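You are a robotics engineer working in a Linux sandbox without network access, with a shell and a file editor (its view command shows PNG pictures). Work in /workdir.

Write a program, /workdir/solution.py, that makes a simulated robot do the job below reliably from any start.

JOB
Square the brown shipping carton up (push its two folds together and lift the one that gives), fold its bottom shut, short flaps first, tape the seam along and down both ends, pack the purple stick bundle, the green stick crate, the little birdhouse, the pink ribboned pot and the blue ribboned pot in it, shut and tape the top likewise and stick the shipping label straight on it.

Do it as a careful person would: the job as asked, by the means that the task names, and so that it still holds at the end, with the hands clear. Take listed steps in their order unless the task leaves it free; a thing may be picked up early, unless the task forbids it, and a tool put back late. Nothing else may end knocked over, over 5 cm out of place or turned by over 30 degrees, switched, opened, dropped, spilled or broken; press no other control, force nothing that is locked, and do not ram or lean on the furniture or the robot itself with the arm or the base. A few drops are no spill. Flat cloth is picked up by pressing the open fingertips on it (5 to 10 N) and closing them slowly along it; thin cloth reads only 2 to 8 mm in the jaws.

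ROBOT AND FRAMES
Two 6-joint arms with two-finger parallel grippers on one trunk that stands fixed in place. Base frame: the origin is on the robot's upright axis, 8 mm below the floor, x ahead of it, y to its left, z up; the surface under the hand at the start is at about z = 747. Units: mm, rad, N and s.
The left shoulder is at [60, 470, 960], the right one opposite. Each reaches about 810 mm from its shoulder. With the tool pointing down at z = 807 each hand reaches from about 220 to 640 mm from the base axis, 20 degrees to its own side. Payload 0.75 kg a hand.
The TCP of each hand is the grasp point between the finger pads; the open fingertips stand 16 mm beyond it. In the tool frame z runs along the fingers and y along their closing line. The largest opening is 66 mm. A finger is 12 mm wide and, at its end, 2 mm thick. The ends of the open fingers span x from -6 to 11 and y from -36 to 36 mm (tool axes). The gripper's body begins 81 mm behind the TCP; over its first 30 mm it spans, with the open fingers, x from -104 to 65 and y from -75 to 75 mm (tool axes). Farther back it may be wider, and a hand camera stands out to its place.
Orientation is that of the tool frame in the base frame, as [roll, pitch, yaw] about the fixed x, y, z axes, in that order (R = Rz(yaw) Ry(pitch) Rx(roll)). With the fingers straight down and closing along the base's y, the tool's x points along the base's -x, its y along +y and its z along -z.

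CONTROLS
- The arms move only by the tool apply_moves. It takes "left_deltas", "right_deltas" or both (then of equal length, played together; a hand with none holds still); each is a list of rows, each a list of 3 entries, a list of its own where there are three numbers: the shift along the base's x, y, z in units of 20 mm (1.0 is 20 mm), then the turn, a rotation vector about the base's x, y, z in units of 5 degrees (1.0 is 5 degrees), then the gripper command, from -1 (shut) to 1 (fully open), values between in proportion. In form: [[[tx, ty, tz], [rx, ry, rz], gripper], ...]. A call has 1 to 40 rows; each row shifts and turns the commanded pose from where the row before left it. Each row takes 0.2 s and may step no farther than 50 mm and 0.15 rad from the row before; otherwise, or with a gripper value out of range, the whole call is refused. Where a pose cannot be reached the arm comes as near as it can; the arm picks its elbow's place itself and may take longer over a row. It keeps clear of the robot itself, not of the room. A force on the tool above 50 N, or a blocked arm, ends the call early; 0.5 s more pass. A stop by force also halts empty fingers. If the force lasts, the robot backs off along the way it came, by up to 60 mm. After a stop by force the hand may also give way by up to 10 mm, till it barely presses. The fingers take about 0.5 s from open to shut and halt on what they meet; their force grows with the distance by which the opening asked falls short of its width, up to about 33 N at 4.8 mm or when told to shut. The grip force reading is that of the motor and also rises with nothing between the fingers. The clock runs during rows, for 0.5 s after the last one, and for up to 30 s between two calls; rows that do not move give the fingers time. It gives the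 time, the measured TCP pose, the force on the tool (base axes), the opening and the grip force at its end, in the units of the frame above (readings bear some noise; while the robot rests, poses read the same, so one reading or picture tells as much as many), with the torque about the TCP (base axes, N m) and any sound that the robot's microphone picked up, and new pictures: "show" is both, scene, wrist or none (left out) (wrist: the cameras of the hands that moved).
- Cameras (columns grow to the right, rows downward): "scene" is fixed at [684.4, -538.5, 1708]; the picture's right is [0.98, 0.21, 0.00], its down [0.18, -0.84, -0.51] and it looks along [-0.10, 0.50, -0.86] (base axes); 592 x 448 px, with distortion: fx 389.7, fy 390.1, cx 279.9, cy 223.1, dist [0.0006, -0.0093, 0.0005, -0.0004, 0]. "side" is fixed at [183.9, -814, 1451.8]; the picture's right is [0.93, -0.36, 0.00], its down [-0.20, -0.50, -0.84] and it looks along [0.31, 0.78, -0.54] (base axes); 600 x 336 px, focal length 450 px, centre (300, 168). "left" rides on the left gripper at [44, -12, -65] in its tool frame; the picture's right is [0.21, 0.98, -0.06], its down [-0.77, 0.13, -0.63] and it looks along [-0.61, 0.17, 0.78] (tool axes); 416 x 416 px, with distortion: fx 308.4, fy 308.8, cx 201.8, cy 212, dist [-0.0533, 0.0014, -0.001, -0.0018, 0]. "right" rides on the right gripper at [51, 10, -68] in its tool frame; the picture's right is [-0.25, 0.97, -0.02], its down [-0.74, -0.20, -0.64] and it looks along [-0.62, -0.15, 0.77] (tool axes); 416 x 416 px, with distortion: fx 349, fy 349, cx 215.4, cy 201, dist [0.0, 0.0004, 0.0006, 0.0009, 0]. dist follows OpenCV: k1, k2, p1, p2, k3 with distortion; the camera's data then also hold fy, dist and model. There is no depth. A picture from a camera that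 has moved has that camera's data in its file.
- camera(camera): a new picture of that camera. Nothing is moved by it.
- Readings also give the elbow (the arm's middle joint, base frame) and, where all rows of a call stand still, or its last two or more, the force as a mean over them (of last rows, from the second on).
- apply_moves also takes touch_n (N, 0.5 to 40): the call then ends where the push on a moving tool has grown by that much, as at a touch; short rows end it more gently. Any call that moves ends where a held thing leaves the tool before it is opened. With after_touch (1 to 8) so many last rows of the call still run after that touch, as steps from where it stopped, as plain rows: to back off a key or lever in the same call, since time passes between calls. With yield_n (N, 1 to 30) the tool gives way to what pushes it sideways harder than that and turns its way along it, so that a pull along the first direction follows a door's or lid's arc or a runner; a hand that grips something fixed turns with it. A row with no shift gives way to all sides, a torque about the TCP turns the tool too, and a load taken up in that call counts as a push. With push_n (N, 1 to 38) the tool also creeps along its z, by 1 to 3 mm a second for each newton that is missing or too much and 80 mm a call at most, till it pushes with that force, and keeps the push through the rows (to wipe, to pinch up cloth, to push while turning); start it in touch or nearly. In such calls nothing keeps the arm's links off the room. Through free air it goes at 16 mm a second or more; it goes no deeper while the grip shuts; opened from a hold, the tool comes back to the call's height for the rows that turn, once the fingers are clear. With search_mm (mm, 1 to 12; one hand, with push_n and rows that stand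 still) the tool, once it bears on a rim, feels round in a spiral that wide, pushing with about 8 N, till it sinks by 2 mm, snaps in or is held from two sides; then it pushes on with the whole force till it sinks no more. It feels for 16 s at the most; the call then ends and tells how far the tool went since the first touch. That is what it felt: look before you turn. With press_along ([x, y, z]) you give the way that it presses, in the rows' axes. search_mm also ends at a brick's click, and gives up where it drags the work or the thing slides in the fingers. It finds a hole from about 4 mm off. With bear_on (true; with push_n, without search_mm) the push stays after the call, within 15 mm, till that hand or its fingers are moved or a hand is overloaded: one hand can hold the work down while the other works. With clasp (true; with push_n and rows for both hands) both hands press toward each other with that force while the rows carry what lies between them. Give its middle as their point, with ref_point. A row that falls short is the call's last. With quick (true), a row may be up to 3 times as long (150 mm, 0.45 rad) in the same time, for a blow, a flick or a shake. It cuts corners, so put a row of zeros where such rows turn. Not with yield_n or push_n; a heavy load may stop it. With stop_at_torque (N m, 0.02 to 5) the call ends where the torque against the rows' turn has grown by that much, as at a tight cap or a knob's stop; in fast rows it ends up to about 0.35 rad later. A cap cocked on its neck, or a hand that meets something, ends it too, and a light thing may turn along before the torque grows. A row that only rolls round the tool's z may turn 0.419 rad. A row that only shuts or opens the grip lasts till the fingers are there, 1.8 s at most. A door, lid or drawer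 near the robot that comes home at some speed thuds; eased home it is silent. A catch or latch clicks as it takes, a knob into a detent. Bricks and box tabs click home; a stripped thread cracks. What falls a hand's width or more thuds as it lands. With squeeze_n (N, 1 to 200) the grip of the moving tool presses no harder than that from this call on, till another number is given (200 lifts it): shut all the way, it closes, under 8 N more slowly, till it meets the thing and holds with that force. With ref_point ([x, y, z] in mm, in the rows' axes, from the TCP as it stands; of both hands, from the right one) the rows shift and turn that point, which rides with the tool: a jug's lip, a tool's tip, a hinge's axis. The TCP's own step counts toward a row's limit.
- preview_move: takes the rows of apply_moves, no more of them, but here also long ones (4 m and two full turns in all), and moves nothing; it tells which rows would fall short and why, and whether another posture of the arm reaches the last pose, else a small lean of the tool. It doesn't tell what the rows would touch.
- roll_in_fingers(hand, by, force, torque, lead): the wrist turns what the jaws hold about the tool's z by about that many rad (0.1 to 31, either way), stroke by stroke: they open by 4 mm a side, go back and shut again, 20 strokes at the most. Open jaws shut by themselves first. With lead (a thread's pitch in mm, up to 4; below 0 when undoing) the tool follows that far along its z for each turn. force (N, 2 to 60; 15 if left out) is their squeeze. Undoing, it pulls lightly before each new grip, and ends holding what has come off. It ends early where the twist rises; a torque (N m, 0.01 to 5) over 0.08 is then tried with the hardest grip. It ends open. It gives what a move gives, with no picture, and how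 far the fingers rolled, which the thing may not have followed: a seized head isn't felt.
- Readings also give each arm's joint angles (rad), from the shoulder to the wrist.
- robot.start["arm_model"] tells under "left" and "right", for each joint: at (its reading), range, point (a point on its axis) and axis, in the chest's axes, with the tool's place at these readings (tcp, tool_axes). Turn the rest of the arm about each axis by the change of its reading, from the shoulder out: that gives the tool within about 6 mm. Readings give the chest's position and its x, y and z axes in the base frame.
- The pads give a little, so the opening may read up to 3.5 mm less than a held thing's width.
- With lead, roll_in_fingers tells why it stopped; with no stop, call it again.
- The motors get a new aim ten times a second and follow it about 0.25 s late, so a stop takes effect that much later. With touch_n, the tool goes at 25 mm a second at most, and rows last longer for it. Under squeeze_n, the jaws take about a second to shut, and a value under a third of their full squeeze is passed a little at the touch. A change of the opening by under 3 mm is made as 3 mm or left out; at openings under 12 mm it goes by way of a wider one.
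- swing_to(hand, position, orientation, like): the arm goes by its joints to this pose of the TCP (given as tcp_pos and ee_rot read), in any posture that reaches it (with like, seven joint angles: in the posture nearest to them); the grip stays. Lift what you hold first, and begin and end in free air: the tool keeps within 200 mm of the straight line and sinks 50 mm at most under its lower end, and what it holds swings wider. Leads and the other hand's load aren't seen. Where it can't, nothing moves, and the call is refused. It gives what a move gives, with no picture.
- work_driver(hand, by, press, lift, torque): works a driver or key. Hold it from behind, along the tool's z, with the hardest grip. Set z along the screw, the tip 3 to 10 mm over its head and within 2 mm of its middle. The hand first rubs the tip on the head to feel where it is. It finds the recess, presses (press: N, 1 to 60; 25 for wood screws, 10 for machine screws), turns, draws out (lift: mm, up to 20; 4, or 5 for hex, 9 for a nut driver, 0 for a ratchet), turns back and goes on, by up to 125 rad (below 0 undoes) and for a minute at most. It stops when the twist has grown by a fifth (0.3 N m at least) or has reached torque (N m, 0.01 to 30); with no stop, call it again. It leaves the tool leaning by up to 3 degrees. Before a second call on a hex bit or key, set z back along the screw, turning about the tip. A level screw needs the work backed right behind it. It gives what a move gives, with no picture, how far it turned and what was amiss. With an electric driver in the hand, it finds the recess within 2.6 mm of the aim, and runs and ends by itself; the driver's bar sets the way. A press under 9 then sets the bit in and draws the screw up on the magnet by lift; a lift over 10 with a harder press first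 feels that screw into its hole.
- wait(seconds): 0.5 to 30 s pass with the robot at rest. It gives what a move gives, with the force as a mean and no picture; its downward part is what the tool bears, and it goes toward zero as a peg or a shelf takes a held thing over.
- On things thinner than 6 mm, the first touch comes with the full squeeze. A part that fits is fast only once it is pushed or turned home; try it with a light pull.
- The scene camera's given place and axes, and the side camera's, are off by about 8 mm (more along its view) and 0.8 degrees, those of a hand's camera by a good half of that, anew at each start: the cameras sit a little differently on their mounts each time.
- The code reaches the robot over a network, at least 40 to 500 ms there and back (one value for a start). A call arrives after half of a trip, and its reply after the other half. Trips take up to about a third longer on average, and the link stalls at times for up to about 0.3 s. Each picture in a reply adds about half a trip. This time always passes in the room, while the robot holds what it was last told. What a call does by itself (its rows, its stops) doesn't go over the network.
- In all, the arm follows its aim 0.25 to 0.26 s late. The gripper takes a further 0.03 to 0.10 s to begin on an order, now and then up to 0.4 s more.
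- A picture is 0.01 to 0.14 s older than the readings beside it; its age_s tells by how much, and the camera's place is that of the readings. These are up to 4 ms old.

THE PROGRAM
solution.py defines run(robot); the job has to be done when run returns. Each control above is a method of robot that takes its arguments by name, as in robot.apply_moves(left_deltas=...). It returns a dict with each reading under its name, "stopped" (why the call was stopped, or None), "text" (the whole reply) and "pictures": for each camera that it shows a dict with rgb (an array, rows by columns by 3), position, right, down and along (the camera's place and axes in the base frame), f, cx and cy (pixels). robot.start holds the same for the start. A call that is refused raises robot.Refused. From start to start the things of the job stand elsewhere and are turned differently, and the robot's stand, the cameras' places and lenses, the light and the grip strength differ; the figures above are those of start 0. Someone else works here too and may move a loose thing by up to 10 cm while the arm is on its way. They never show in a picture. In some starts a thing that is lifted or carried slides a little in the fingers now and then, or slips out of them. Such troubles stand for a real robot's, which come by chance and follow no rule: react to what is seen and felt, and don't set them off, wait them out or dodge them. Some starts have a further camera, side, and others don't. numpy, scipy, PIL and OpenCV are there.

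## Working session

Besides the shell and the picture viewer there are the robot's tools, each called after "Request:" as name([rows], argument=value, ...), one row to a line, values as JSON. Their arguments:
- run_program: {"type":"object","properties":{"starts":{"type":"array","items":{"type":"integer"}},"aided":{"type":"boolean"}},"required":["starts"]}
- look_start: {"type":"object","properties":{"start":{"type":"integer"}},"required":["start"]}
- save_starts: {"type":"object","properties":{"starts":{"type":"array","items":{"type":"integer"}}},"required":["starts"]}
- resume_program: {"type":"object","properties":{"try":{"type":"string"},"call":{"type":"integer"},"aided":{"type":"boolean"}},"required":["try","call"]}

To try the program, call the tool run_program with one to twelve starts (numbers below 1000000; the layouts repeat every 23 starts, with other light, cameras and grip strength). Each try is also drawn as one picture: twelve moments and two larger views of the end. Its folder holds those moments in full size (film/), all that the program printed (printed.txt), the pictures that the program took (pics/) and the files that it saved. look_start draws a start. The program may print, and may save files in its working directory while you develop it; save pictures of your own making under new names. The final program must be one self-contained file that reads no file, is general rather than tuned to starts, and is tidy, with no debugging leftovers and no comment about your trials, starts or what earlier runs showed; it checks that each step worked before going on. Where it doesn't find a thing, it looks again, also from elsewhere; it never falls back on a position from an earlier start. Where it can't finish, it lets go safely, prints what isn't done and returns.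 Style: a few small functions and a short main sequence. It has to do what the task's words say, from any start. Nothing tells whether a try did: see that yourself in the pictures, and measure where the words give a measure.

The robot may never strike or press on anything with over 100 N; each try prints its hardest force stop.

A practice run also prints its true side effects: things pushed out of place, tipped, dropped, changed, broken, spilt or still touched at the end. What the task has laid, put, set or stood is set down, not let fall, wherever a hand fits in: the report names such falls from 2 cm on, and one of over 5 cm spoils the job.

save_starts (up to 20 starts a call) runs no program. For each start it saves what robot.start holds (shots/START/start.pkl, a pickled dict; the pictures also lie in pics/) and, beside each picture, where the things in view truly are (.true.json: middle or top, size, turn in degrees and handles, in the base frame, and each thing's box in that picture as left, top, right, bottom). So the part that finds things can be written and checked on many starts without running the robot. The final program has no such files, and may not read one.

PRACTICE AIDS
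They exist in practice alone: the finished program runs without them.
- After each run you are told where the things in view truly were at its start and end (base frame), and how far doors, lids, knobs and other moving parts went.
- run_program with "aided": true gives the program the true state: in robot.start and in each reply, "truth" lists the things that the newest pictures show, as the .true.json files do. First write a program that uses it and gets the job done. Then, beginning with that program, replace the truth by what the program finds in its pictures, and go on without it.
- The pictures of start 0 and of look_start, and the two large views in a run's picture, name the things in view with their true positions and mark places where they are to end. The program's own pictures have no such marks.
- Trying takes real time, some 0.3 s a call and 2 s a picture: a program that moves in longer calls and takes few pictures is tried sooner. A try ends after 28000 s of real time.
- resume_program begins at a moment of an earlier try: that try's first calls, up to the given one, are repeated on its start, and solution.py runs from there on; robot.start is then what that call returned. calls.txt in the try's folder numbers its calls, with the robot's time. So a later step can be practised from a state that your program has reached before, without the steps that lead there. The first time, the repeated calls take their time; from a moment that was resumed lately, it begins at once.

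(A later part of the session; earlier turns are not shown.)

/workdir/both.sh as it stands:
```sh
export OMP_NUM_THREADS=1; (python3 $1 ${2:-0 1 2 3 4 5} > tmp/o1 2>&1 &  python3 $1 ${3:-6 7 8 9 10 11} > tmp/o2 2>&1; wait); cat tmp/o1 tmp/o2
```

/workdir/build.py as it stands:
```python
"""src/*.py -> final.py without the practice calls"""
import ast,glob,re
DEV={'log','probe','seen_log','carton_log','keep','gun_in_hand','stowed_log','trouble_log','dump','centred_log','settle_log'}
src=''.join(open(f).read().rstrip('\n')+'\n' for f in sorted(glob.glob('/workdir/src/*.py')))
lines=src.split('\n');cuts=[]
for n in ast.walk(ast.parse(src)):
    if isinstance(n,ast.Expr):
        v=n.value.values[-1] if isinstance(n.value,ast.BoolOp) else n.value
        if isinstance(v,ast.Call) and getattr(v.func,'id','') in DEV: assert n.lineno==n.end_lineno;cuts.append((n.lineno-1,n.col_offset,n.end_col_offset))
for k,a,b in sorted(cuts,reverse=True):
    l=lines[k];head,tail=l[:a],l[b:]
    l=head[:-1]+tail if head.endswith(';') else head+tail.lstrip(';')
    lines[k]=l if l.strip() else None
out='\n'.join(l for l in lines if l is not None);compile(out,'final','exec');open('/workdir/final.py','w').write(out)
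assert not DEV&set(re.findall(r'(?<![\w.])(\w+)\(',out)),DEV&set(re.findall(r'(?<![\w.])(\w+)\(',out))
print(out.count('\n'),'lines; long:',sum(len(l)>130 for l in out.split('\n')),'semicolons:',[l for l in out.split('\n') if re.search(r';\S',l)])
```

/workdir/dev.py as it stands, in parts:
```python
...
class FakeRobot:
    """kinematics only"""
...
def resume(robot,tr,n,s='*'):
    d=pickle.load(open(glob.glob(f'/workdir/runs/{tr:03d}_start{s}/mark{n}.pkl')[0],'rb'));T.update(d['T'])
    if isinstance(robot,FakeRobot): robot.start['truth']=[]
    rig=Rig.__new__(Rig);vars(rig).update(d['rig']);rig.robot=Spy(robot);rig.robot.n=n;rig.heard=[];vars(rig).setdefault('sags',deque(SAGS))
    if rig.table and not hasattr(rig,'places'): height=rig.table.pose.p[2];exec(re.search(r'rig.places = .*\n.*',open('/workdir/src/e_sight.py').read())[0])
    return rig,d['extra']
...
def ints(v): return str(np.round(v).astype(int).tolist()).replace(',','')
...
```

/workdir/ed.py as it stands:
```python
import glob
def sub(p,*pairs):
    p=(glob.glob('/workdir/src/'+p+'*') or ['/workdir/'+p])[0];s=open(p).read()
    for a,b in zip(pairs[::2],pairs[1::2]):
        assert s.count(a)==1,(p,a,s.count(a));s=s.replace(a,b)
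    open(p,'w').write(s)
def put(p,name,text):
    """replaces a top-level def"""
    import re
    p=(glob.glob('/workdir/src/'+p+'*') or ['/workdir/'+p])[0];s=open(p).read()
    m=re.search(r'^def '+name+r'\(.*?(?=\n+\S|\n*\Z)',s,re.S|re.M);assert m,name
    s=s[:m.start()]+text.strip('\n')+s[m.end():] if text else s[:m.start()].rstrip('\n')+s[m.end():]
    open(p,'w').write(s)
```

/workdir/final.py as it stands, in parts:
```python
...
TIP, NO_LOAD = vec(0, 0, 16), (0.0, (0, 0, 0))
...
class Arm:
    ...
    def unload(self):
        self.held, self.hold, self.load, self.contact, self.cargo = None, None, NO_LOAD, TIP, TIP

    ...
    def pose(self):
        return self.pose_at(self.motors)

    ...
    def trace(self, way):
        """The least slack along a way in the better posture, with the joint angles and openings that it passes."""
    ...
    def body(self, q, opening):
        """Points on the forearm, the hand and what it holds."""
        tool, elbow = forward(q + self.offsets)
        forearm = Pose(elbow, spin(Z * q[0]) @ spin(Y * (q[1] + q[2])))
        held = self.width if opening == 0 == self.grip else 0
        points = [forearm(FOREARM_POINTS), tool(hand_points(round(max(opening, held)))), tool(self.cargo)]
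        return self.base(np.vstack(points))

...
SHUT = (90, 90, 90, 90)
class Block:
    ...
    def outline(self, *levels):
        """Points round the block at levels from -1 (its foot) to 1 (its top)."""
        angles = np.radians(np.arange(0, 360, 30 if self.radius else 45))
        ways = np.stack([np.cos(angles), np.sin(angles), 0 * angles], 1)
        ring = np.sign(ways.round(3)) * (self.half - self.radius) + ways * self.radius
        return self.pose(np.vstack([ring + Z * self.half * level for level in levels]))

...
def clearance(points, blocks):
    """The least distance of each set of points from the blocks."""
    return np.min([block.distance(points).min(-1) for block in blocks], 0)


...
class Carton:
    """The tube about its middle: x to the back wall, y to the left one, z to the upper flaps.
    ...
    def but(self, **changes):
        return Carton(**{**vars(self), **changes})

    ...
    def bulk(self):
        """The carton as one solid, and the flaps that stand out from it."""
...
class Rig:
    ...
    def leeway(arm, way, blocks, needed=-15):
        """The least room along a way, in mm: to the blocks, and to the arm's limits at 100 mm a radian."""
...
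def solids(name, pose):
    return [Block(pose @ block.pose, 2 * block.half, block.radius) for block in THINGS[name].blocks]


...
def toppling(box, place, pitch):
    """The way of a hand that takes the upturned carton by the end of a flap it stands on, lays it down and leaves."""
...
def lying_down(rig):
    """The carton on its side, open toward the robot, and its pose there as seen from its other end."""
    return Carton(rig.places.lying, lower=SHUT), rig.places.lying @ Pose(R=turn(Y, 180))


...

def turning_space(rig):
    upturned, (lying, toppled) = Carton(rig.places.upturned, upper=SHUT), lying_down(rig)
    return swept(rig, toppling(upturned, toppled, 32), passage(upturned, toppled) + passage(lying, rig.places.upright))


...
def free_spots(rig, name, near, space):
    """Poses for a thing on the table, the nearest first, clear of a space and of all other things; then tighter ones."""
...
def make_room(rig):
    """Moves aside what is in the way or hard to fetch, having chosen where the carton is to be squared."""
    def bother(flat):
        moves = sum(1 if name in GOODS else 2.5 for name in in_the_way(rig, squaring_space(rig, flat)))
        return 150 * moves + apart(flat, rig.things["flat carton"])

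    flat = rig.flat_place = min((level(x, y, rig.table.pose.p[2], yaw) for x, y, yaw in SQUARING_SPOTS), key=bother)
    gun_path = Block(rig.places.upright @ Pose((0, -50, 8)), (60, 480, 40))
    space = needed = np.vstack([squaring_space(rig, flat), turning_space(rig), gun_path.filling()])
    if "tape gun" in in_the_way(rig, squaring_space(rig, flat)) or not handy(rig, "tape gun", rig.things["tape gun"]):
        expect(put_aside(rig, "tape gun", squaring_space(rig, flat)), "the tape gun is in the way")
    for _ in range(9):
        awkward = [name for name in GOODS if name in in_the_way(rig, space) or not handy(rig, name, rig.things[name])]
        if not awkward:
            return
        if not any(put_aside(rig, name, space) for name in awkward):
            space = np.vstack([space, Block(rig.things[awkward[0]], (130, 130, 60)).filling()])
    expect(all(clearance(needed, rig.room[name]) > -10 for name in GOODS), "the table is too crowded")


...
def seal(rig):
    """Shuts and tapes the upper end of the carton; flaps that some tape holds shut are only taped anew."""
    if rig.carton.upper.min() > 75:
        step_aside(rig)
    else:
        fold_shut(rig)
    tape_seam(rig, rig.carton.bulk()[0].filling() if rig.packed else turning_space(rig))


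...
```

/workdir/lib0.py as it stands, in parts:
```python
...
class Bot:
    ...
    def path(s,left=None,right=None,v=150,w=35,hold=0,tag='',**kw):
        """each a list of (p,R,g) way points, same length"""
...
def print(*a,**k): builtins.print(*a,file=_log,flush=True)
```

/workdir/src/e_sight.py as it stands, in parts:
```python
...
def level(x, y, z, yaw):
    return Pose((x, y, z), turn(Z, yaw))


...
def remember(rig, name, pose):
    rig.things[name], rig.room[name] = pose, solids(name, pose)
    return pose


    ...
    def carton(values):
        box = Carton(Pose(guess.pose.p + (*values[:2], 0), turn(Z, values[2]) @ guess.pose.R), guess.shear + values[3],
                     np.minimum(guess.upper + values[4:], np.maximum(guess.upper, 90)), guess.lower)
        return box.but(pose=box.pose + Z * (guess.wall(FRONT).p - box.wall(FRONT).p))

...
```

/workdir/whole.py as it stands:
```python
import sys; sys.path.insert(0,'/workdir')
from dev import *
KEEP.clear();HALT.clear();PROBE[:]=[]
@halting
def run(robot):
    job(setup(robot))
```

```bash
cd /workdir && sed -n 150,290p src/e_sight.py; cat > an39.py <<'E'
import sys,os
from dev import *
import dev
os.makedirs('/tmp/dry',exist_ok=True);os.chdir('/tmp/dry')
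rig=resume(FakeRobot(15),115,384,61)[0];r=rig.right;r.unload();z=rig.carton.pose.p[2];print(ints(rig.carton.pose.p),rig.carton.pose.yaw,rig.places.upturned.yaw)
remember(rig,'tape gun',level(512,-315,773,3))
for x,y,a in ((413,-40,-40),(395,-35,-46),(392,-36,-46),(389,-39,-46),(385,-35,-50),(380,-30,-55)):
    box=rig.carton.but(pose=level(x,y,z,a));lying,toppled=lying_down(rig)
    for p in(32,38,26):
        w=toppling(box,toppled,p);least,rows=r.trace(w);P=np.vstack([r.body(*row) for row in rows])
        print(x,y,a,p,int(100*least),{k:int(clearance(P,b)) for k,b in rig.room.items() if clearance(P,b)<30 and k not in('carton',)})
E
python3 an39.py
```

```text
def locate(views, name, guess, region, climbing=0):
    """The pose of a thing within a region, level with a guess and turned like it, and how well it fits there."""
    colour, parts, symmetry = THINGS[name][:3]
    middle = np.mean(parts[0], 0)
    spots, votes = chart(views, colour, guess(middle)[2])
    blur = np.ptp(np.vstack(parts)[:, :2], axis=0).min() / 15
    heat = ndimage.gaussian_filter(votes.clip(0), blur) - ndimage.gaussian_filter(votes.clip(0), 2 * blur)
    heat *= region.distance(spots) < 0
    peaks = (heat == ndimage.maximum_filter(heat, 7)) & (heat > max(0.5 * heat.max(), 0.05))
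    groups = [[placed(middle, spot, turn(Z, yaw)) for yaw in guess.yaw + np.arange(0, symmetry, 36)]
              for spot in spots[peaks][np.argsort(-heat[peaks])[:4]]]
    found = [fit_thing(views, name, starts, climbing) for starts in [[guess]] + groups if views]
    return max((one for one in found if region.distance(one[0].p) < 0), key=lambda one: one[1] * one[2], default=(guess, 0))[:2]


def remember(rig, name, pose):
    rig.things[name], rig.room[name] = pose, solids(name, pose)
    return pose


def overlook(rig, arm, target, bearing=0):
    """A list with a view of a target from above, from the arm's side or so many degrees round from there."""
    toward = turn(Z, -arm.side * bearing) @ unit((arm.mount - target) * (X + Y))
    return look(rig, arm, target, [target + toward * out + Z * up for out, up in ((110, 330), (190, 280), (260, 230))])


def see(rig, name, views=()):
    """Finds a thing anew and notes its place; unless these views show it where it was, further ones are taken."""
    last, views = rig.things[name], list(views)
    if views:
        pose, fit, _ = fit_thing(views, name, [last], 2 * (name == "label"));seen_log(rig,name,pose,fit)
        if fit > 0.62 and apart(pose, last) < 15:
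            return remember(rig, name, pose)
    arm = min(rig.arms, key=lambda arm: (bool(arm.held) or arm.force.any(), np.linalg.norm(arm.mount - last.p)))
    for bearing in (0, 50, -50):
        views += overlook(rig, arm, last.p, bearing)
        pose, fit = locate(views, name, last, Block(last, (400, 400, 400), 200));seen_log(rig,name,pose,fit,'+')
        if fit > 0.62:
            return remember(rig, name, pose)
    raise Trouble(f"the {name} is not to be seen")


def strays(rig, views):
    """The goods whose colour these views show where there should be none of them."""
    def astray(view, colour):
        known = silhouette(view, [block.outline(-1, 1) for item in rig.things.items() for block in solids(*item)])
        return (evidence(view, colour)[cv2.dilate(known, np.ones((31, 31))) == 0] > 0.9).sum() > 400

    return [name for name in GOODS if name not in rig.packed and any(astray(view, THINGS[name].colour) for view in views)]


def fit_carton(views, guess, loose):
    """The carton that fits the views best, and how well; `loose` tells if its shear and each upper flap may differ."""
    def carton(values):
        box = Carton(Pose(guess.pose.p + (*values[:2], 0), turn(Z, values[2]) @ guess.pose.R), guess.shear + values[3],
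                     np.minimum(guess.upper + values[4:], np.maximum(guess.upper, 90)), guess.lower)
        return box.but(pose=box.pose + Z * (guess.wall(FRONT).p - box.wall(FRONT).p))

    def score(values):
        return support(views, CARDBOARD, carton(values).panels()) - 0.5 * values[4:] @ values[4:]

    rough = climb(score, np.zeros(8), (10, 10, 5, 6 * loose[0], 0, 0, 0, 0), (2, -1))
    box = carton(climb(score, rough, (3, 3, 1.5, *np.multiply(loose, (2, 8, 8, 8, 8)))))
    return box, likeness(views, CARDBOARD, box.panels())


def view_carton(rig, guess, arms):
    middle = guess.bulk()[0].pose.p
    drops = (40, 0, 80) if min(*guess.upper, *guess.lower) > 75 else (0, 40, 80)
    rig.carton, rig.room["carton"] = guess, guess.bulk()
    return [view for arm, (ahead, aside) in product(arms, ((120, 220), (-80, 250))) for view in look(
        rig, arm, middle, [middle + (ahead - drop, (aside + drop / 2) * arm.side, 300 - drop) for drop in drops])]


def see_carton(rig, guess, arms, loose=(0, 1, 1, 1, 1), others=()):
    """Finds the carton near a guess, or near one of some others, and notes it; returns these hands' views of it."""
    views = view_carton(rig, guess, arms)
    box, fit = max((fit_carton(views, one, loose) for one in (guess, *others)), key=lambda option: option[1]);carton_log(rig,guess,box,fit,views)
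    expect(fit > (0.85 if box.upper.min() < 75 else 0.75), "the carton does not stand as it should")
    rig.carton, rig.room["carton"] = box, box.bulk()
    return views


def reach_carton(rig, ways):
    """Brings hands to the start of their ways and makes sure that the carton is still where it was seen."""
    rig.travel(ways)
    views = [snap(rig, arm) for arm in ways];carton_log(rig,rig.carton,rig.carton,likeness(views, CARDBOARD, rig.carton.panels()),views,'near')
    expect(likeness(views, CARDBOARD, rig.carton.panels()) > 0.6, "the carton is not where it was")


def table_top(views, flat):
    """The space over the table, as a block whose middle lies in the table's surface."""
    spots, votes = chart(views, "table pale brown purple green pink blue red", flat.p[2])
    patches = ndimage.label(ndimage.binary_opening(ndimage.gaussian_filter(votes, 1) > 0, iterations=3))[0]
    bare = (patches == np.bincount(patches[patches > 0]).argmax()) & (chart(views, "table", flat.p[2])[1] > 0)
    middle, size, yaw = cv2.minAreaRect(spots[ndimage.binary_opening(bare, iterations=2)][:, :2].astype(np.float32))
    return Block(level(*middle, flat.p[2], yaw), (*size, 300))


def leaning_board(views, spots, table):
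    """The board with the folding instructions; most of the spots that the views have in common lie on it."""
    def board(values):
        return Block(level(*values) @ Pose((0, 0, 137), turn(Y, 30)), (10, 430, 310))

    start = (*np.median(spots[(spots[:, 2] > table + 30) & (spots[:, 0] > 600)], 0)[:2], table, 0)
    seen = showing(views, vec(*start[:3]), 14)
    return board(climb(lambda values: support(seen, "white grey pale brown", [board(values).outline(-1, -0.3)]), start, (20, 20, 0, 4)))


def take_stock(rig):
    """Calibrates the arms and finds everything on the table."""
    rig.room = {"table": [Block(Pose((500, 0, 735)), (2000, 2000, 200))], "board": [Block(Pose((900, 0, 735)), (520, 2000, 600))]}
    views = survey(rig)
    spots = calibrate(rig.arms, views);keep(rig,views,spots)
    chart_table(rig, views, spots)


def chart_table(rig, views, spots):
    for arm in rig.arms:
        balance(arm.camera, views)
    ahead = Pose((430, 0, 740))
    flat, fit = locate(views, "flat carton", ahead, Block(ahead, (700, 1000, 300)), 4)
    expect(fit > 0.85, "the flat carton is not to be seen")
    rig.table, height = table_top(views, flat), flat.p[2]
    turrets = [Block(Pose(arm.mount - Z * 50), (190, 190, 180), 95) for arm in rig.arms]
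    rig.room = {"table": [Block(Pose((500, 0, height - 50)), (2000, 2000, 100))],
                "stand": [Block(Pose((0, 0, 735)), (360, 1400, 200)), *turrets], "board": [leaning_board(views, spots, height)]}
    for name, thing in THINGS.items():
        pose, fit = locate(views, name, Pose(rig.table.pose.p + Z * thing.height), rig.table);seen_log(rig,name,pose,fit)
        remember(rig, name, pose)
        if fit < 0.7:
            see(rig, name)
    rig.places = Places(level(380, -28, height + FLAP_END, 33), Pose((400, -13, height + HALF_WIDTH + CARD / 2), turn(Y, -90)),
                        level(378, -48, height + LID, 44))
    rig.gun_home = rig.things["tape gun"]
[413 -40 880] 49.281303541216644 33.0
413 -40 -40 32 8 {'table': 17, 'stand': -34}
413 -40 -40 38 2 {'table': 19, 'stand': -25}
413 -40 -40 26 14 {'table': 5, 'stand': -44}
395 -35 -46 32 8 {'table': 17, 'stand': -51}
395 -35 -46 38 2 {'table': 19, 'stand': -50}
395 -35 -46 26 14 {'table': 5, 'stand': -52}
392 -36 -46 32 8 {'table': 17, 'stand': -54}
392 -36 -46 38 2 {'table': 19, 'stand': -50}
392 -36 -46 26 14 {'table': 5, 'stand': -55}
389 -39 -46 32 8 {'table': 17, 'stand': -57}
389 -39 -46 38 2 {'table': 19, 'stand': -50}
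389 -39 -46 26 14 {'table': 5, 'stand': -57}
385 -35 -50 32 8 {'table': 17, 'stand': -63}
385 -35 -50 38 2 {'table': 19, 'stand': -55}
385 -35 -50 26 14 {'table': 5, 'stand': -68}
380 -30 -55 32 8 {'table': 17, 'stand': -66}
380 -30 -55 38 -5 {'table': 19, 'stand': -62}
380 -30 -55 26 13 {'table': 5, 'stand': -77}
```

```bash
cd /workdir && sed -i 's/level(x,y,z,a))/level(x,y,z,a+89))/' an39.py && python3 an39.py; grep -h -B12 topple runs/115_*/log.txt runs/106_*/log.txt | grep -E ' box|topple' | cut -c1-70 | head -40
```

```text
[413 -40 880] 49.281303541216644 33.0
413 -40 -40 32 0 {'table': 17, 'label': 19, 'tape gun': -26}
413 -40 -40 38 7 {'table': 19, 'label': 26, 'tape gun': -27}
413 -40 -40 26 -7 {'table': 5, 'label': 8, 'tape gun': -26}
395 -35 -46 32 17 {'table': 17, 'tape gun': -23}
395 -35 -46 38 23 {'table': 19, 'tape gun': -16}
395 -35 -46 26 11 {'table': 5, 'tape gun': -21}
392 -36 -46 32 18 {'table': 17, 'tape gun': -22}
392 -36 -46 38 24 {'table': 19, 'tape gun': -16}
392 -36 -46 26 12 {'table': 5, 'tape gun': -21}
389 -39 -46 32 19 {'table': 17, 'tape gun': -22}
389 -39 -46 38 25 {'table': 19, 'tape gun': -16}
389 -39 -46 26 13 {'table': 5, 'tape gun': -21}
385 -35 -50 32 25 {'table': 17, 'tape gun': -6}
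385 -35 -50 38 29 {'table': 19, 'tape gun': -4}
385 -35 -50 26 19 {'table': 5, 'tape gun': -6}
380 -30 -55 32 29 {'table': 17, 'tape gun': 12}
380 -30 -55 38 29 {'table': 19, 'tape gun': 13}
380 -30 -55 26 27 {'table': 5, 'tape gun': 0}
441 box [391 -29 874] moved [-1 0] -1 shear 0 [88 90 85 90] 0.97 4
461 topple 2.4
375 box [409 -37 883] moved [0 -5] -1 shear 0 [86 90 90 90] 0.98 4
394 topple 2.3
434 box [398 -38 870] moved [-1 0] -1 shear 0 [90 90 90 90] 0.97 4
457 topple 2.2
470 box [403 -40 875] moved [-1 -2] -1 shear 0 [90 90 87 90] 0.97 4
493 topple 2.4
442 box [409 -36 871] moved [1 -3] -0 shear 0 [88 90 85 90] 0.97 4
465 topple 2.4
437 box [409 -37 878] moved [2 0] -1 shear 0 [90 90 90 90] 0.96 4
456 topple 2.4
464 box [395 -36 879] moved [2 -2] -0 shear 0 [90 90 87 90] 0.97 4
484 topple 2.3
461 box [391 -29 878] moved [0 0] 0 shear 0 [86 90 85 90] 0.96 4
485 topple 2.4
420 box [389 -35 889] moved [-3 1] -1 shear 0 [85 90 86 90] 0.96 4
439 topple 2.7
415 box [402 -43 886] moved [-1 0] -0 shear 0 [90 90 86 90] 0.96 4
438 topple 2.3
429 box [398 -39 885] moved [0 -1] 0 shear 0 [85 90 89 90] 0.97 4
448 topple 0.0
478 box [396 -17 885] moved [-1 22] 1 shear 0 [85 90 83 90] 0.98 4
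496 topple 2.4
444 box [402 -39 874] moved [2 1] -1 shear 0 [90 90 87 90] 0.95 4
461 topple 0.0
490 box [397 -13 874] moved [-6 26] -0 shear 0 [90 89 88 90] 0.96 4
510 topple 2.4
498 box [413 -38 887] moved [2 -1] 1 shear 0 [89 90 85 90] 0.97 4
516 topple 2.3
458 box [387 -34 865] moved [0 -2] -0 shear 0 [88 90 90 90] 0.97 4
479 topple 2.4
413 box [409 -35 868] moved [1 -1] 0 shear 0 [90 90 86 90] 0.96 4
432 topple 2.6
497 box [401 -42 880] moved [7 -4] 2 shear 0 [90 90 87 90] 0.96 4
513 topple 2.3
558 box [423 -52 884] moved [6 -4] 2 shear 0 [90 90 87 90] 0.98 4
577 topple 2.4
401 box [393 -31 871] moved [-1 -2] 0 shear 0 [87 90 89 90] 0.96 4
420 topple 2.5
```

```bash
cd /workdir && cat > /tmp/e.py <<'E'
import sys;sys.path.insert(0,'/workdir')
from ed import *
sub('l_','''def turning_space(rig):
    upturned, (lying, toppled) = Carton(rig.places.upturned, upper=SHUT), lying_down(rig)''','''def turning_space(rig, start):
    upturned, (lying, toppled) = Carton(start, upper=SHUT), lying_down(rig)''','turning_space(rig), gun_path','turning_space(rig, rig.places.upturned), gun_path')
sub('m_','turning_space(rig))','turning_space(rig, rig.carton.pose))')
E
python3 /tmp/e.py; cat > an39.py <<'E'
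import sys,os
from dev import *
import dev
os.makedirs('/tmp/dry',exist_ok=True);os.chdir('/tmp/dry')
s,n={'0':(61,384),'1':(66,411)}[sys.argv[1]]
rig=resume(FakeRobot(s%23),115,n,s)[0];r=rig.right;z=rig.carton.pose.p[2];print(ints(rig.table.outline(0)[:,:2]))
for x,y,a in ((423,-52,52),(413,-40,49),(402,-40,46),(392,-36,43),(387,-32,39),(380,-28,34)):
    t=time.time()
    box=rig.carton=rig.carton.but(pose=level(x,y,z,a));rig.room['carton']=box.bulk();lying,toppled=lying_down(rig);sp=turning_space(rig,box.pose)
    spot=next(free_spots(rig,'tape gun',rig.gun_home,sp),None)
    if spot is None: print(x,y,a,'none');continue
    c=r.cargo;r.cargo=TIP
    print(x,y,a,ints(spot.p),round(spot.yaw),round(clearance(sp,solids('tape gun',spot))),[int(rig.leeway(r,toppling(box,toppled,p),solids('tape gun',spot))) for p in(32,38,26)],'%.0fs'%(time.time()-t));r.cargo=c
E
sh both.sh an39.py 0 1
```

```text
[[932 134] [878 591] [535 550] [191 510] [245 53] [299 -404] [642 -363] [986 -323]]
423 -52 52 [358 -273 773] -32 21 [-11, -2, -122] 3s
413 -40 49 [343 -305 773] -32 20 [0, 7, -7] 4s
402 -40 46 [326 -305 773] -46 21 [10, 17, 4] 5s
392 -36 43 [326 -305 773] -46 5 [4, 10, 4] 25s
387 -32 39 [545 -202 773] 67 4 [0, 9, 0] 25s
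380 -28 34 [545 -202 773] 67 24 [21, 23, 18] 4s
[[912 97] [867 554] [526 520] [185 485] [231 29] [276 -428] [617 -394] [958 -360]]
423 -52 52 [345 -278 779] -11 21 [-9, 0, -120] 3s
413 -40 49 [345 -345 779] 3 27 [2, 10, -4] 4s
402 -40 46 [358 -331 779] 123 23 [13, 19, 6] 6s
392 -36 43 [358 -345 779] 123 23 [20, 23, 14] 6s
387 -32 39 [317 -331 779] -50 17 [16, 18, 15] 18s
380 -28 34 [506 -319 779] 3 15 [14, 15, 0] 15s
```

```bash
cd /workdir && cp whole.py solution.py && python3 build.py
```

```text
1948 lines; long: 9 semicolons: []
```

Request:
run_program(starts=[70,71,72,73,74,75,76,77,78,79,80,84], aided=true)

```text
start 70: the program ran to its end; ended at 2536 s after 1185 calls; force stops 0; side effects: pc carton back top is still touched; pc carton front top is still touched; pc gun is still touched; picture: runs/121_start70/film.png
truly, at the start (base frame, mm): brown shipping carton middle [472.0, 12.0, 752.0], turned -94.0 degrees; purple stick bundle middle [374.0, 332.0, 762.0], turned -7.0 degrees; brown shipping carton inside top [427.0, 15.0, 838.0], turned -94.0 degrees; green stick crate middle [583.0, 216.0, 766.0], turned -88.0 degrees; little birdhouse middle [483.0, 340.0, 781.0], turned -154.0 degrees; pink ribboned pot middle [639.0, 305.0, 780.0], turned -94.0 degrees; blue ribboned pot middle [352.0, 230.0, 780.0], turned 84.0 degrees; shipping label middle [643.0, -416.0, 825.0], turned -94.0 degrees; brown shipping carton back bottom flap middle [367.0, -151.0, 761.0], turned to 0.0 degrees (shut 90.0, open 0.0); brown shipping carton front bottom flap middle [378.0, 18.0, 752.0], turned to 0.0 degrees (shut 90.0, open 0.0); brown shipping carton left bottom flap middle [385.0, 53.0, 759.0], turned to 0.0 degrees (shut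 90.0, open 0.0); brown shipping carton back wall middle [460.0, -157.0, 761.0], turned to 178.0 degrees (shut 90.0, open 0.0); brown shipping carton left wall middle [474.0, 47.0, 759.0], turned to 2.0 degrees (shut 90.0, open 0.0); brown shipping carton back top flap middle [554.0, -164.0, 761.0], turned to 0.0 degrees (shut 90.0, open 0.0); brown shipping carton front top flap middle [566.0, 6.0, 752.0], turned to 0.0 degrees (shut 90.0, open 0.0); brown shipping carton left top flap middle [564.0, 41.0, 759.0], turned to 0.0 degrees (shut 90.0, open 0.0)
truly, at the end (base frame, mm): brown shipping carton middle [465.0, 18.0, 802.0], turned -38.0 degrees; purple stick bundle middle [403.0, -57.0, 767.0], turned -98.0 degrees; brown shipping carton inside top [412.0, -50.0, 758.0], turned -38.0 degrees; green stick crate middle [471.0, -61.0, 773.0], turned -12.0 degrees; little birdhouse middle [347.0, 17.0, 788.0], turned 145.0 degrees; pink ribboned pot middle [343.0, -60.0, 787.0], turned 132.0 degrees; blue ribboned pot middle [441.0, -105.0, 787.0], turned 171.0 degrees; shipping label middle [669.0, -427.0, 825.0], turned -81.0 degrees; brown shipping carton left top flap middle [351.0, -2.0, 849.0], turned to 90.0 degrees (shut 90.0, open 0.0); red tape gun middle [599.0, -147.0, 948.0], turned 79.0 degrees; brown shipping carton front top flap middle [438.0, -16.0, 853.0], turned to 90.3 degrees (shut 90.0, open 0.0); brown shipping carton back top flap middle [387.0, -86.0, 853.0], turned to 90.3 degrees (shut 90.0, open 0.0); brown shipping carton left wall middle [316.0, 24.0, 802.0], turned to 89.1 degrees (shut 90.0, open 0.0); brown shipping carton left bottom flap middle [351.0, -2.0, 755.0], turned to 89.7 degrees (shut 90.0, open 0.0); brown shipping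 carton back wall middle [360.0, -120.0, 802.0], turned to 90.9 degrees (shut 90.0, open 0.0); brown shipping carton front bottom flap middle [438.0, -16.0, 752.0], turned to 90.0 degrees (shut 90.0, open 0.0)
truly, parts that move: brown shipping carton back bottom flap turns from 90 (shut) to 0 (open) degrees: 0 at the start, -3.2 to 90.3 on the way, 90 at the end; brown shipping carton front bottom flap turns from 90 (shut) to 0 (open) degrees: 0 at the start, 0 to 90.3 on the way, 90 at the end; brown shipping carton left bottom flap turns from 90 (shut) to 0 (open) degrees: 0 at the start, -0.9 to 97.6 on the way, 89.7 at the end; brown shipping carton back wall turns from 90 (shut) to 0 (open) degrees: 178 at the start, 90.3 to 178 on the way, 90.9 at the end; brown shipping carton left wall turns from 90 (shut) to 0 (open) degrees: 2 at the start, 2 to 89.7 on the way, 89.1 at the end; brown shipping carton back top flap turns from 90 (shut) to 0 (open) degrees: 0 at the start, -83.7 to 90.3 on the way, 90.3 at the end; brown shipping carton front top flap turns from 90 (shut) to 0 (open) degrees: 0 at the start, -83.9 to 90.3 on the way, 90.3 at the end; brown shipping carton left top flap turns from 90 (shut) to 0 (open) degrees: 0 at the start, -78.8 to 99.6 on the way, 90 at the end

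start 71: the program ran to its end; ended at 2712 s after 1235 calls; force stops 0; side effects: none; picture: runs/121_start71/film.png
truly, at the start (base frame, mm): purple stick bundle middle [250.0, 453.0, 745.0], turned 4.0 degrees; brown shipping carton inside top [237.0, 195.0, 821.0], turned -79.0 degrees; green stick crate middle [447.0, 301.0, 749.0], turned 70.0 degrees; little birdhouse middle [378.0, 403.0, 764.0], turned 108.0 degrees; pink ribboned pot middle [431.0, 450.0, 763.0], turned 63.0 degrees; blue ribboned pot middle [526.0, 440.0, 763.0], turned -73.0 degrees; shipping label middle [713.0, -205.0, 808.0], turned -102.0 degrees; brown shipping carton back wall middle [314.0, 37.0, 744.0], turned to 178.0 degrees (shut 90.0, open 0.0); brown shipping carton back bottom flap middle [222.0, 19.0, 744.0], turned to 0.0 degrees (shut 90.0, open 0.0); brown shipping carton right bottom flap middle [232.0, -15.0, 738.0], turned to -0.0 degrees (shut 90.0, open 0.0); brown shipping carton back top flap middle [406.0, 55.0, 744.0], turned to 0.0 degrees (shut 90.0, open 0.0); brown shipping carton left wall middle [274.0, 238.0, 742.0], turned to 2.0 degrees (shut 90.0, open 0.0); brown shipping carton left bottom flap middle [185.0, 220.0, 742.0], turned to 0.0 degrees (shut 90.0, open 0.0); red tape gun middle [437.0, -189.0, 762.0], turned 89.0 degrees; brown shipping carton front top flap middle [372.0, 222.0, 735.0], turned to 0.0 degrees (shut 90.0, open 0.0); brown shipping carton left top flap middle [362.0, 256.0, 742.0], turned to 0.0 degrees (shut 90.0, open 0.0)
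truly, at the end (base frame, mm): brown shipping carton middle [455.0, 117.0, 785.0], turned -47.0 degrees; purple stick bundle middle [365.0, 88.0, 752.0], turned -18.0 degrees; brown shipping carton inside top [392.0, 58.0, 741.0], turned -47.0 degrees; green stick crate middle [406.0, 3.0, 756.0], turned -78.0 degrees; little birdhouse middle [468.0, 32.0, 771.0], turned -16.0 degrees; pink ribboned pot middle [392.0, 127.0, 770.0], turned -70.0 degrees; blue ribboned pot middle [340.0, 39.0, 769.0], turned 149.0 degrees; shipping label middle [359.0, 33.0, 838.0], turned 44.0 degrees; teal satin reel middle [416.0, -451.0, 741.0], turned -86.0 degrees; orange satin reel middle [427.0, -529.0, 741.0], turned -86.0 degrees; brown shipping carton left top flap middle [338.0, 115.0, 832.0], turned to 89.8 degrees (shut 90.0, open 0.0); brown shipping carton left wall middle [308.0, 146.0, 785.0], turned to 90.2 degrees (shut 90.0, open 0.0); ribbon post middle [430.0, -634.0, 787.0], turned -86.0 degrees; brown shipping carton front top flap middle [424.0, 88.0, 836.0], turned to 90.1 degrees (shut 90.0, open 0.0); red tape gun middle [434.0, -184.0, 762.0], turned 89.0 degrees
truly, parts that move: brown shipping carton back wall turns from 90 (shut) to 0 (open) degrees: 178 at the start, 89.3 to 178 on the way, 89.8 at the end; brown shipping carton back bottom flap turns from 90 (shut) to 0 (open) degrees: 0 at the start, -3.9 to 90.3 on the way, 90 at the end; brown shipping carton right bottom flap turns from 90 (shut) to 0 (open) degrees: -0 at the start, -0 to 93.9 on the way, 89.7 at the end; brown shipping carton back top flap turns from 90 (shut) to 0 (open) degrees: 0 at the start, -79.7 to 90.3 on the way, 90.1 at the end; brown shipping carton left wall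 turns from 90 (shut) to 0 (open) degrees: 2 at the start, 2 to 90.7 on the way, 90.2 at the end; brown shipping carton left bottom flap turns from 90 (shut) to 0 (open) degrees: 0 at the start, 0 to 95 on the way, 89.7 at the end; brown shipping carton front top flap turns from 90 (shut) to 0 (open) degrees: 0 at the start, -79.5 to 90.3 on the way, 90.1 at the end; brown shipping carton left top flap turns from 90 (shut) to 0 (open) degrees: 0 at the start, -75.1 to 93.4 on the way, 89.8 at the end

start 72: the program ran to its end; ended at 2298 s after 1091 calls; force stops 0; side effects: none; picture: runs/121_start72/film.png
truly, at the start (base frame, mm): brown shipping carton middle [426.0, 45.0, 751.0], turned -79.0 degrees; purple stick bundle middle [480.0, 260.0, 762.0], turned 16.0 degrees; brown shipping carton inside top [382.0, 36.0, 838.0], turned -79.0 degrees; green stick crate middle [330.0, 310.0, 766.0], turned 40.0 degrees; little birdhouse middle [627.0, 61.0, 781.0], turned -77.0 degrees; pink ribboned pot middle [587.0, 408.0, 780.0], turned 41.0 degrees; blue ribboned pot middle [626.0, 169.0, 780.0], turned 161.0 degrees; shipping label middle [665.0, -301.0, 825.0], turned -83.0 degrees; brown shipping carton back bottom flap middle [368.0, -140.0, 761.0], turned to 0.0 degrees (shut 90.0, open 0.0); brown shipping carton front bottom flap middle [334.0, 26.0, 751.0], turned to 0.0 degrees (shut 90.0, open 0.0); brown shipping carton back wall middle [460.0, -122.0, 761.0], turned to 178.0 degrees (shut 90.0, open 0.0); brown shipping carton left bottom flap middle [331.0, 61.0, 758.0], turned to 0.0 degrees (shut 90.0, open 0.0); brown shipping carton left wall middle [419.0, 79.0, 758.0], turned to 2.0 degrees (shut 90.0, open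 0.0); brown shipping carton back top flap middle [552.0, -103.0, 761.0], turned to 0.0 degrees (shut 90.0, open 0.0); brown shipping carton front top flap middle [518.0, 63.0, 751.0], turned to 0.0 degrees (shut 90.0, open 0.0); brown shipping carton left top flap middle [507.0, 97.0, 758.0], turned to 0.0 degrees (shut 90.0, open 0.0)
truly, at the end (base frame, mm): brown shipping carton middle [450.0, 19.0, 802.0], turned -42.0 degrees; purple stick bundle middle [367.0, -12.0, 769.0], turned -86.0 degrees; brown shipping carton inside top [392.0, -45.0, 758.0], turned -42.0 degrees; green stick crate middle [407.0, -103.0, 773.0], turned -88.0 degrees; little birdhouse middle [482.0, -88.0, 788.0], turned -127.0 degrees; pink ribboned pot middle [420.0, -12.0, 784.0], turned 60.0 degrees; blue ribboned pot middle [315.0, -41.0, 787.0], turned 13.0 degrees; shipping label middle [358.0, -67.0, 855.0], turned 49.0 degrees; teal satin reel middle [423.0, -540.0, 758.0], turned -39.0 degrees; red tape gun middle [447.0, -306.0, 779.0], turned -15.0 degrees; brown shipping carton back top flap middle [365.0, -79.0, 853.0], turned to 90.1 degrees (shut 90.0, open 0.0); orange satin reel middle [439.0, -660.0, 758.0], turned -119.0 degrees; brown shipping carton back wall middle [336.0, -111.0, 802.0], turned to 90.7 degrees (shut 90.0, open 0.0)
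truly, parts that move: brown shipping carton back bottom flap turns from 90 (shut) to 0 (open) degrees: 0 at the start, -3.6 to 90.3 on the way, 90 at the end; brown shipping carton front bottom flap turns from 90 (shut) to 0 (open) degrees: 0 at the start, -1.3 to 90.3 on the way, 90 at the end; brown shipping carton back wall turns from 90 (shut) to 0 (open) degrees: 178 at the start, 89.9 to 178 on the way, 90.7 at the end; brown shipping carton left bottom flap turns from 90 (shut) to 0 (open) degrees: 0 at the start, 0 to 90 on the way, 89.7 at the end; brown shipping carton left wall turns from 90 (shut) to 0 (open) degrees: 2 at the start, 2 to 90 on the way, 89.3 at the end; brown shipping carton back top flap turns from 90 (shut) to 0 (open) degrees: 0 at the start, -82.8 to 90.3 on the way, 90.1 at the end; brown shipping carton front top flap turns from 90 (shut) to 0 (open) degrees: 0 at the start, -82.4 to 90.3 on the way, 90 at the end; brown shipping carton left top flap turns from 90 (shut) to 0 (open) degrees: 0 at the start, -78.3 to 96.5 on the way, 89.8 at the end

start 73: the program ran to its end; ended at 2280 s after 1143 calls; force stops 0; side effects: none; picture: runs/121_start73/film.png
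truly, at the start (base frame, mm): brown shipping carton middle [439.0, -18.0, 734.0], turned -89.0 degrees; purple stick bundle middle [437.0, 184.0, 744.0], turned 126.0 degrees; brown shipping carton inside top [394.0, -19.0, 821.0], turned -89.0 degrees; green stick crate middle [397.0, 299.0, 748.0], turned 15.0 degrees; little birdhouse middle [543.0, 166.0, 763.0], turned 143.0 degrees; pink ribboned pot middle [657.0, 175.0, 763.0], turned -171.0 degrees; blue ribboned pot middle [551.0, 295.0, 763.0], turned -49.0 degrees; shipping label middle [634.0, -390.0, 807.0], turned -94.0 degrees; brown shipping carton back bottom flap middle [347.0, -189.0, 744.0], turned to 0.0 degrees (shut 90.0, open 0.0); brown shipping carton front bottom flap middle [345.0, -20.0, 734.0], turned to 0.0 degrees (shut 90.0, open 0.0); brown shipping carton left bottom flap middle [348.0, 16.0, 741.0], turned to 0.0 degrees (shut 90.0, open 0.0); brown shipping carton back wall middle [441.0, -188.0, 744.0], turned to 178.0 degrees (shut 90.0, open 0.0); brown shipping carton right bottom flap middle [351.0, -225.0, 737.0], turned to -0.0 degrees (shut 90.0, open 0.0); brown shipping carton left wall middle [438.0, 17.0, 741.0], turned to 2.0 degrees (shut 90.0, open 0.0); brown shipping carton right wall middle [441.0, -224.0, 737.0], turned to 2.0 degrees (shut 90.0, open 0.0); brown shipping carton left top flap middle [528.0, 18.0, 741.0], turned to 0.0 degrees (shut 90.0, open 0.0)
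truly, at the end (base frame, mm): brown shipping carton middle [441.0, 13.0, 785.0], turned -43.0 degrees; purple stick bundle middle [357.0, -28.0, 751.0], turned 137.0 degrees; brown shipping carton inside top [382.0, -50.0, 740.0], turned -43.0 degrees; green stick crate middle [456.0, -74.0, 755.0], turned -13.0 degrees; little birdhouse middle [313.0, -52.0, 770.0], turned 46.0 degrees; pink ribboned pot middle [413.0, -123.0, 770.0], turned 140.0 degrees; blue ribboned pot middle [404.0, 4.0, 768.0], turned -10.0 degrees; shipping label middle [350.0, -78.0, 837.0], turned 49.0 degrees; red tape gun middle [424.0, -382.0, 761.0], turned -15.0 degrees; teal satin reel middle [395.0, -628.0, 740.0], turned -95.0 degrees; brown shipping carton back top flap middle [353.0, -84.0, 835.0], turned to 90.2 degrees (shut 90.0, open 0.0); brown shipping carton back wall middle [324.0, -115.0, 785.0], turned to 90.8 degrees (shut 90.0, open 0.0); brown shipping carton right top flap middle [440.0, -105.0, 831.0], turned to 89.9 degrees (shut 90.0, open 0.0); orange satin reel middle [394.0, -706.0, 740.0], turned -95.0 degrees
truly, parts that move: brown shipping carton back bottom flap turns from 90 (shut) to 0 (open) degrees: 0 at the start, -4.8 to 90.3 on the way, 90 at the end; brown shipping carton front bottom flap turns from 90 (shut) to 0 (open) degrees: 0 at the start, 0 to 90.3 on the way, 90 at the end; brown shipping carton left bottom flap turns from 90 (shut) to 0 (open) degrees: 0 at the start, -1 to 97.3 on the way, 89.7 at the end; brown shipping carton back wall turns from 90 (shut) to 0 (open) degrees: 178 at the start, 90.7 to 178 on the way, 90.8 at the end; brown shipping carton right bottom flap turns from 90 (shut) to 0 (open) degrees: -0 at the start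, -0 to 97.3 on the way, 89.7 at the end; brown shipping carton left wall turns from 90 (shut) to 0 (open) degrees: 2 at the start, 2 to 89.3 on the way, 89.2 at the end; brown shipping carton right wall turns from 90 (shut) to 0 (open) degrees: 2 at the start, 2 to 89.2 on the way, 89.2 at the end; brown shipping carton left top flap turns from 90 (shut) to 0 (open) degrees: 0 at the start, -74.8 to 96.4 on the way, 89.9 at the end

start 74: the program ran to its end; ended at 2524 s after 1111 calls; force stops 0; side effects: none; picture: runs/121_start74/film.png
truly, at the start (base frame, mm): brown shipping carton middle [429.0, 104.0, 733.0], turned -90.0 degrees; purple stick bundle middle [643.0, 146.0, 743.0], turned -100.0 degrees; brown shipping carton inside top [384.0, 105.0, 820.0], turned -90.0 degrees; green stick crate middle [353.0, 312.0, 747.0], turned 9.0 degrees; little birdhouse middle [646.0, 320.0, 762.0], turned -153.0 degrees; pink ribboned pot middle [451.0, 269.0, 762.0], turned 93.0 degrees; blue ribboned pot middle [412.0, 410.0, 762.0], turned -10.0 degrees; shipping label middle [690.0, -314.0, 806.0], turned -88.0 degrees; brown shipping carton left bottom flap middle [339.0, 140.0, 740.0], turned to 0.0 degrees (shut 90.0, open 0.0); brown shipping carton left wall middle [429.0, 139.0, 740.0], turned to 2.0 degrees (shut 90.0, open 0.0); brown shipping carton back bottom flap middle [334.0, -65.0, 743.0], turned to 0.0 degrees (shut 90.0, open 0.0); brown shipping carton front bottom flap middle [335.0, 105.0, 733.0], turned to 0.0 degrees (shut 90.0, open 0.0); brown shipping carton back wall middle [428.0, -66.0, 743.0], turned to 178.0 degrees (shut 90.0, open 0.0); brown shipping carton left top flap middle [519.0, 139.0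, 740.0], turned to 0.0 degrees (shut 90.0, open 0.0); brown shipping carton front top flap middle [523.0, 104.0, 733.0], turned to 0.0 degrees (shut 90.0, open 0.0); brown shipping carton back top flap middle [522.0, -66.0, 743.0], turned to 0.0 degrees (shut 90.0, open 0.0)
truly, at the end (base frame, mm): brown shipping carton middle [458.0, 30.0, 784.0], turned -40.0 degrees; purple stick bundle middle [409.0, -22.0, 750.0], turned -8.0 degrees; brown shipping carton inside top [402.0, -36.0, 739.0], turned -40.0 degrees; green stick crate middle [418.0, -96.0, 754.0], turned -86.0 degrees; little birdhouse middle [328.0, 6.0, 769.0], turned -41.0 degrees; pink ribboned pot middle [409.0, 19.0, 768.0], turned -134.0 degrees; blue ribboned pot middle [497.0, -53.0, 777.0], turned -29.0 degrees; shipping label middle [372.0, -57.0, 836.0], turned 51.0 degrees; red tape gun middle [451.0, -310.0, 760.0], turned -30.0 degrees; teal satin reel middle [485.0, -523.0, 739.0], turned -88.0 degrees; orange satin reel middle [493.0, -600.0, 739.0], turned -88.0 degrees; brown shipping carton back top flap middle [376.0, -71.0, 834.0], turned to 90.2 degrees (shut 90.0, open 0.0); brown shipping carton back wall middle [348.0, -104.0, 784.0], turned to 90.9 degrees (shut 90.0, open 0.0)
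truly, parts that move: brown shipping carton left bottom flap turns from 90 (shut) to 0 (open) degrees: 0 at the start, 0 to 98.3 on the way, 89.7 at the end; brown shipping carton left wall turns from 90 (shut) to 0 (open) degrees: 2 at the start, 2 to 90.6 on the way, 89.1 at the end; brown shipping carton back bottom flap turns from 90 (shut) to 0 (open) degrees: 0 at the start, -4.1 to 90.3 on the way, 90 at the end; brown shipping carton front bottom flap turns from 90 (shut) to 0 (open) degrees: 0 at the start, 0 to 90.3 on the way, 90 at the end; brown shipping carton back wall turns from 90 (shut) to 0 (open) degrees: 178 at the start, 89.4 to 178 on the way, 90.9 at the end; brown shipping carton left top flap turns from 90 (shut) to 0 (open) degrees: 0 at the start, -80.3 to 96.3 on the way, 89.9 at the end; brown shipping carton front top flap turns from 90 (shut) to 0 (open) degrees: 0 at the start, -83.2 to 90.3 on the way, 90.1 at the end; brown shipping carton back top flap turns from 90 (shut) to 0 (open) degrees: 0 at the start, -83.5 to 90.3 on the way, 90.2 at the end

start 75: the program ran to its end; ended at 2593 s after 1267 calls; force stops 1, the hardest at 50 N; side effects: none; picture: runs/121_start75/film.png
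truly, at the start (base frame, mm): brown shipping carton middle [394.0, -118.0, 735.0], turned -81.0 degrees; purple stick bundle middle [375.0, 45.0, 746.0], turned -174.0 degrees; brown shipping carton inside top [350.0, -125.0, 822.0], turned -81.0 degrees; green stick crate middle [484.0, 112.0, 750.0], turned 178.0 degrees; little birdhouse middle [602.0, 25.0, 765.0], turned -90.0 degrees; pink ribboned pot middle [617.0, 179.0, 764.0], turned 133.0 degrees; blue ribboned pot middle [606.0, -208.0, 764.0], turned -114.0 degrees; shipping label middle [652.0, -456.0, 809.0], turned -107.0 degrees; brown shipping carton back bottom flap middle [326.0, -300.0, 745.0], turned to 0.0 degrees (shut 90.0, open 0.0); brown shipping carton back wall middle [419.0, -286.0, 745.0], turned to 178.0 degrees (shut 90.0, open 0.0); brown shipping carton front bottom flap middle [301.0, -132.0, 735.0], turned to 0.0 degrees (shut 90.0, open 0.0); brown shipping carton left bottom flap middle [300.0, -97.0, 742.0], turned to 0.0 degrees (shut 90.0, open 0.0); brown shipping carton left wall middle [389.0, -83.0, 742.0], turned to 2.0 degrees (shut 90.0, open 0.0); brown shipping carton back top flap middle [512.0, -272.0, 745.0], turned to 0.0 degrees (shut 90.0, open 0.0); brown shipping carton front top flap middle [487.0, -104.0, 735.0], turned to 0.0 degrees (shut 90.0, open 0.0); brown shipping carton left top flap middle [477.0, -70.0, 742.0], turned to 0.0 degrees (shut 90.0, open 0.0)
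truly, at the end (base frame, mm): brown shipping carton middle [443.0, 27.0, 786.0], turned -38.0 degrees; purple stick bundle middle [446.0, -53.0, 753.0], turned 170.0 degrees; brown shipping carton inside top [391.0, -42.0, 742.0], turned -38.0 degrees; green stick crate middle [342.0, -27.0, 757.0], turned 111.0 degrees; little birdhouse middle [407.0, 9.0, 770.0], turned -51.0 degrees; pink ribboned pot middle [445.0, -124.0, 771.0], turned 59.0 degrees; blue ribboned pot middle [373.0, -83.0, 768.0], turned 133.0 degrees; shipping label middle [370.0, -79.0, 839.0], turned 52.0 degrees; red tape gun middle [386.0, -520.0, 763.0], turned -29.0 degrees; brown shipping carton back top flap middle [365.0, -78.0, 837.0], turned to 90.2 degrees (shut 90.0, open 0.0); brown shipping carton back wall middle [339.0, -112.0, 786.0], turned to 90.7 degrees (shut 90.0, open 0.0); brown shipping carton right top flap middle [453.0, -91.0, 833.0], turned to 89.9 degrees (shut 90.0, open 0.0)
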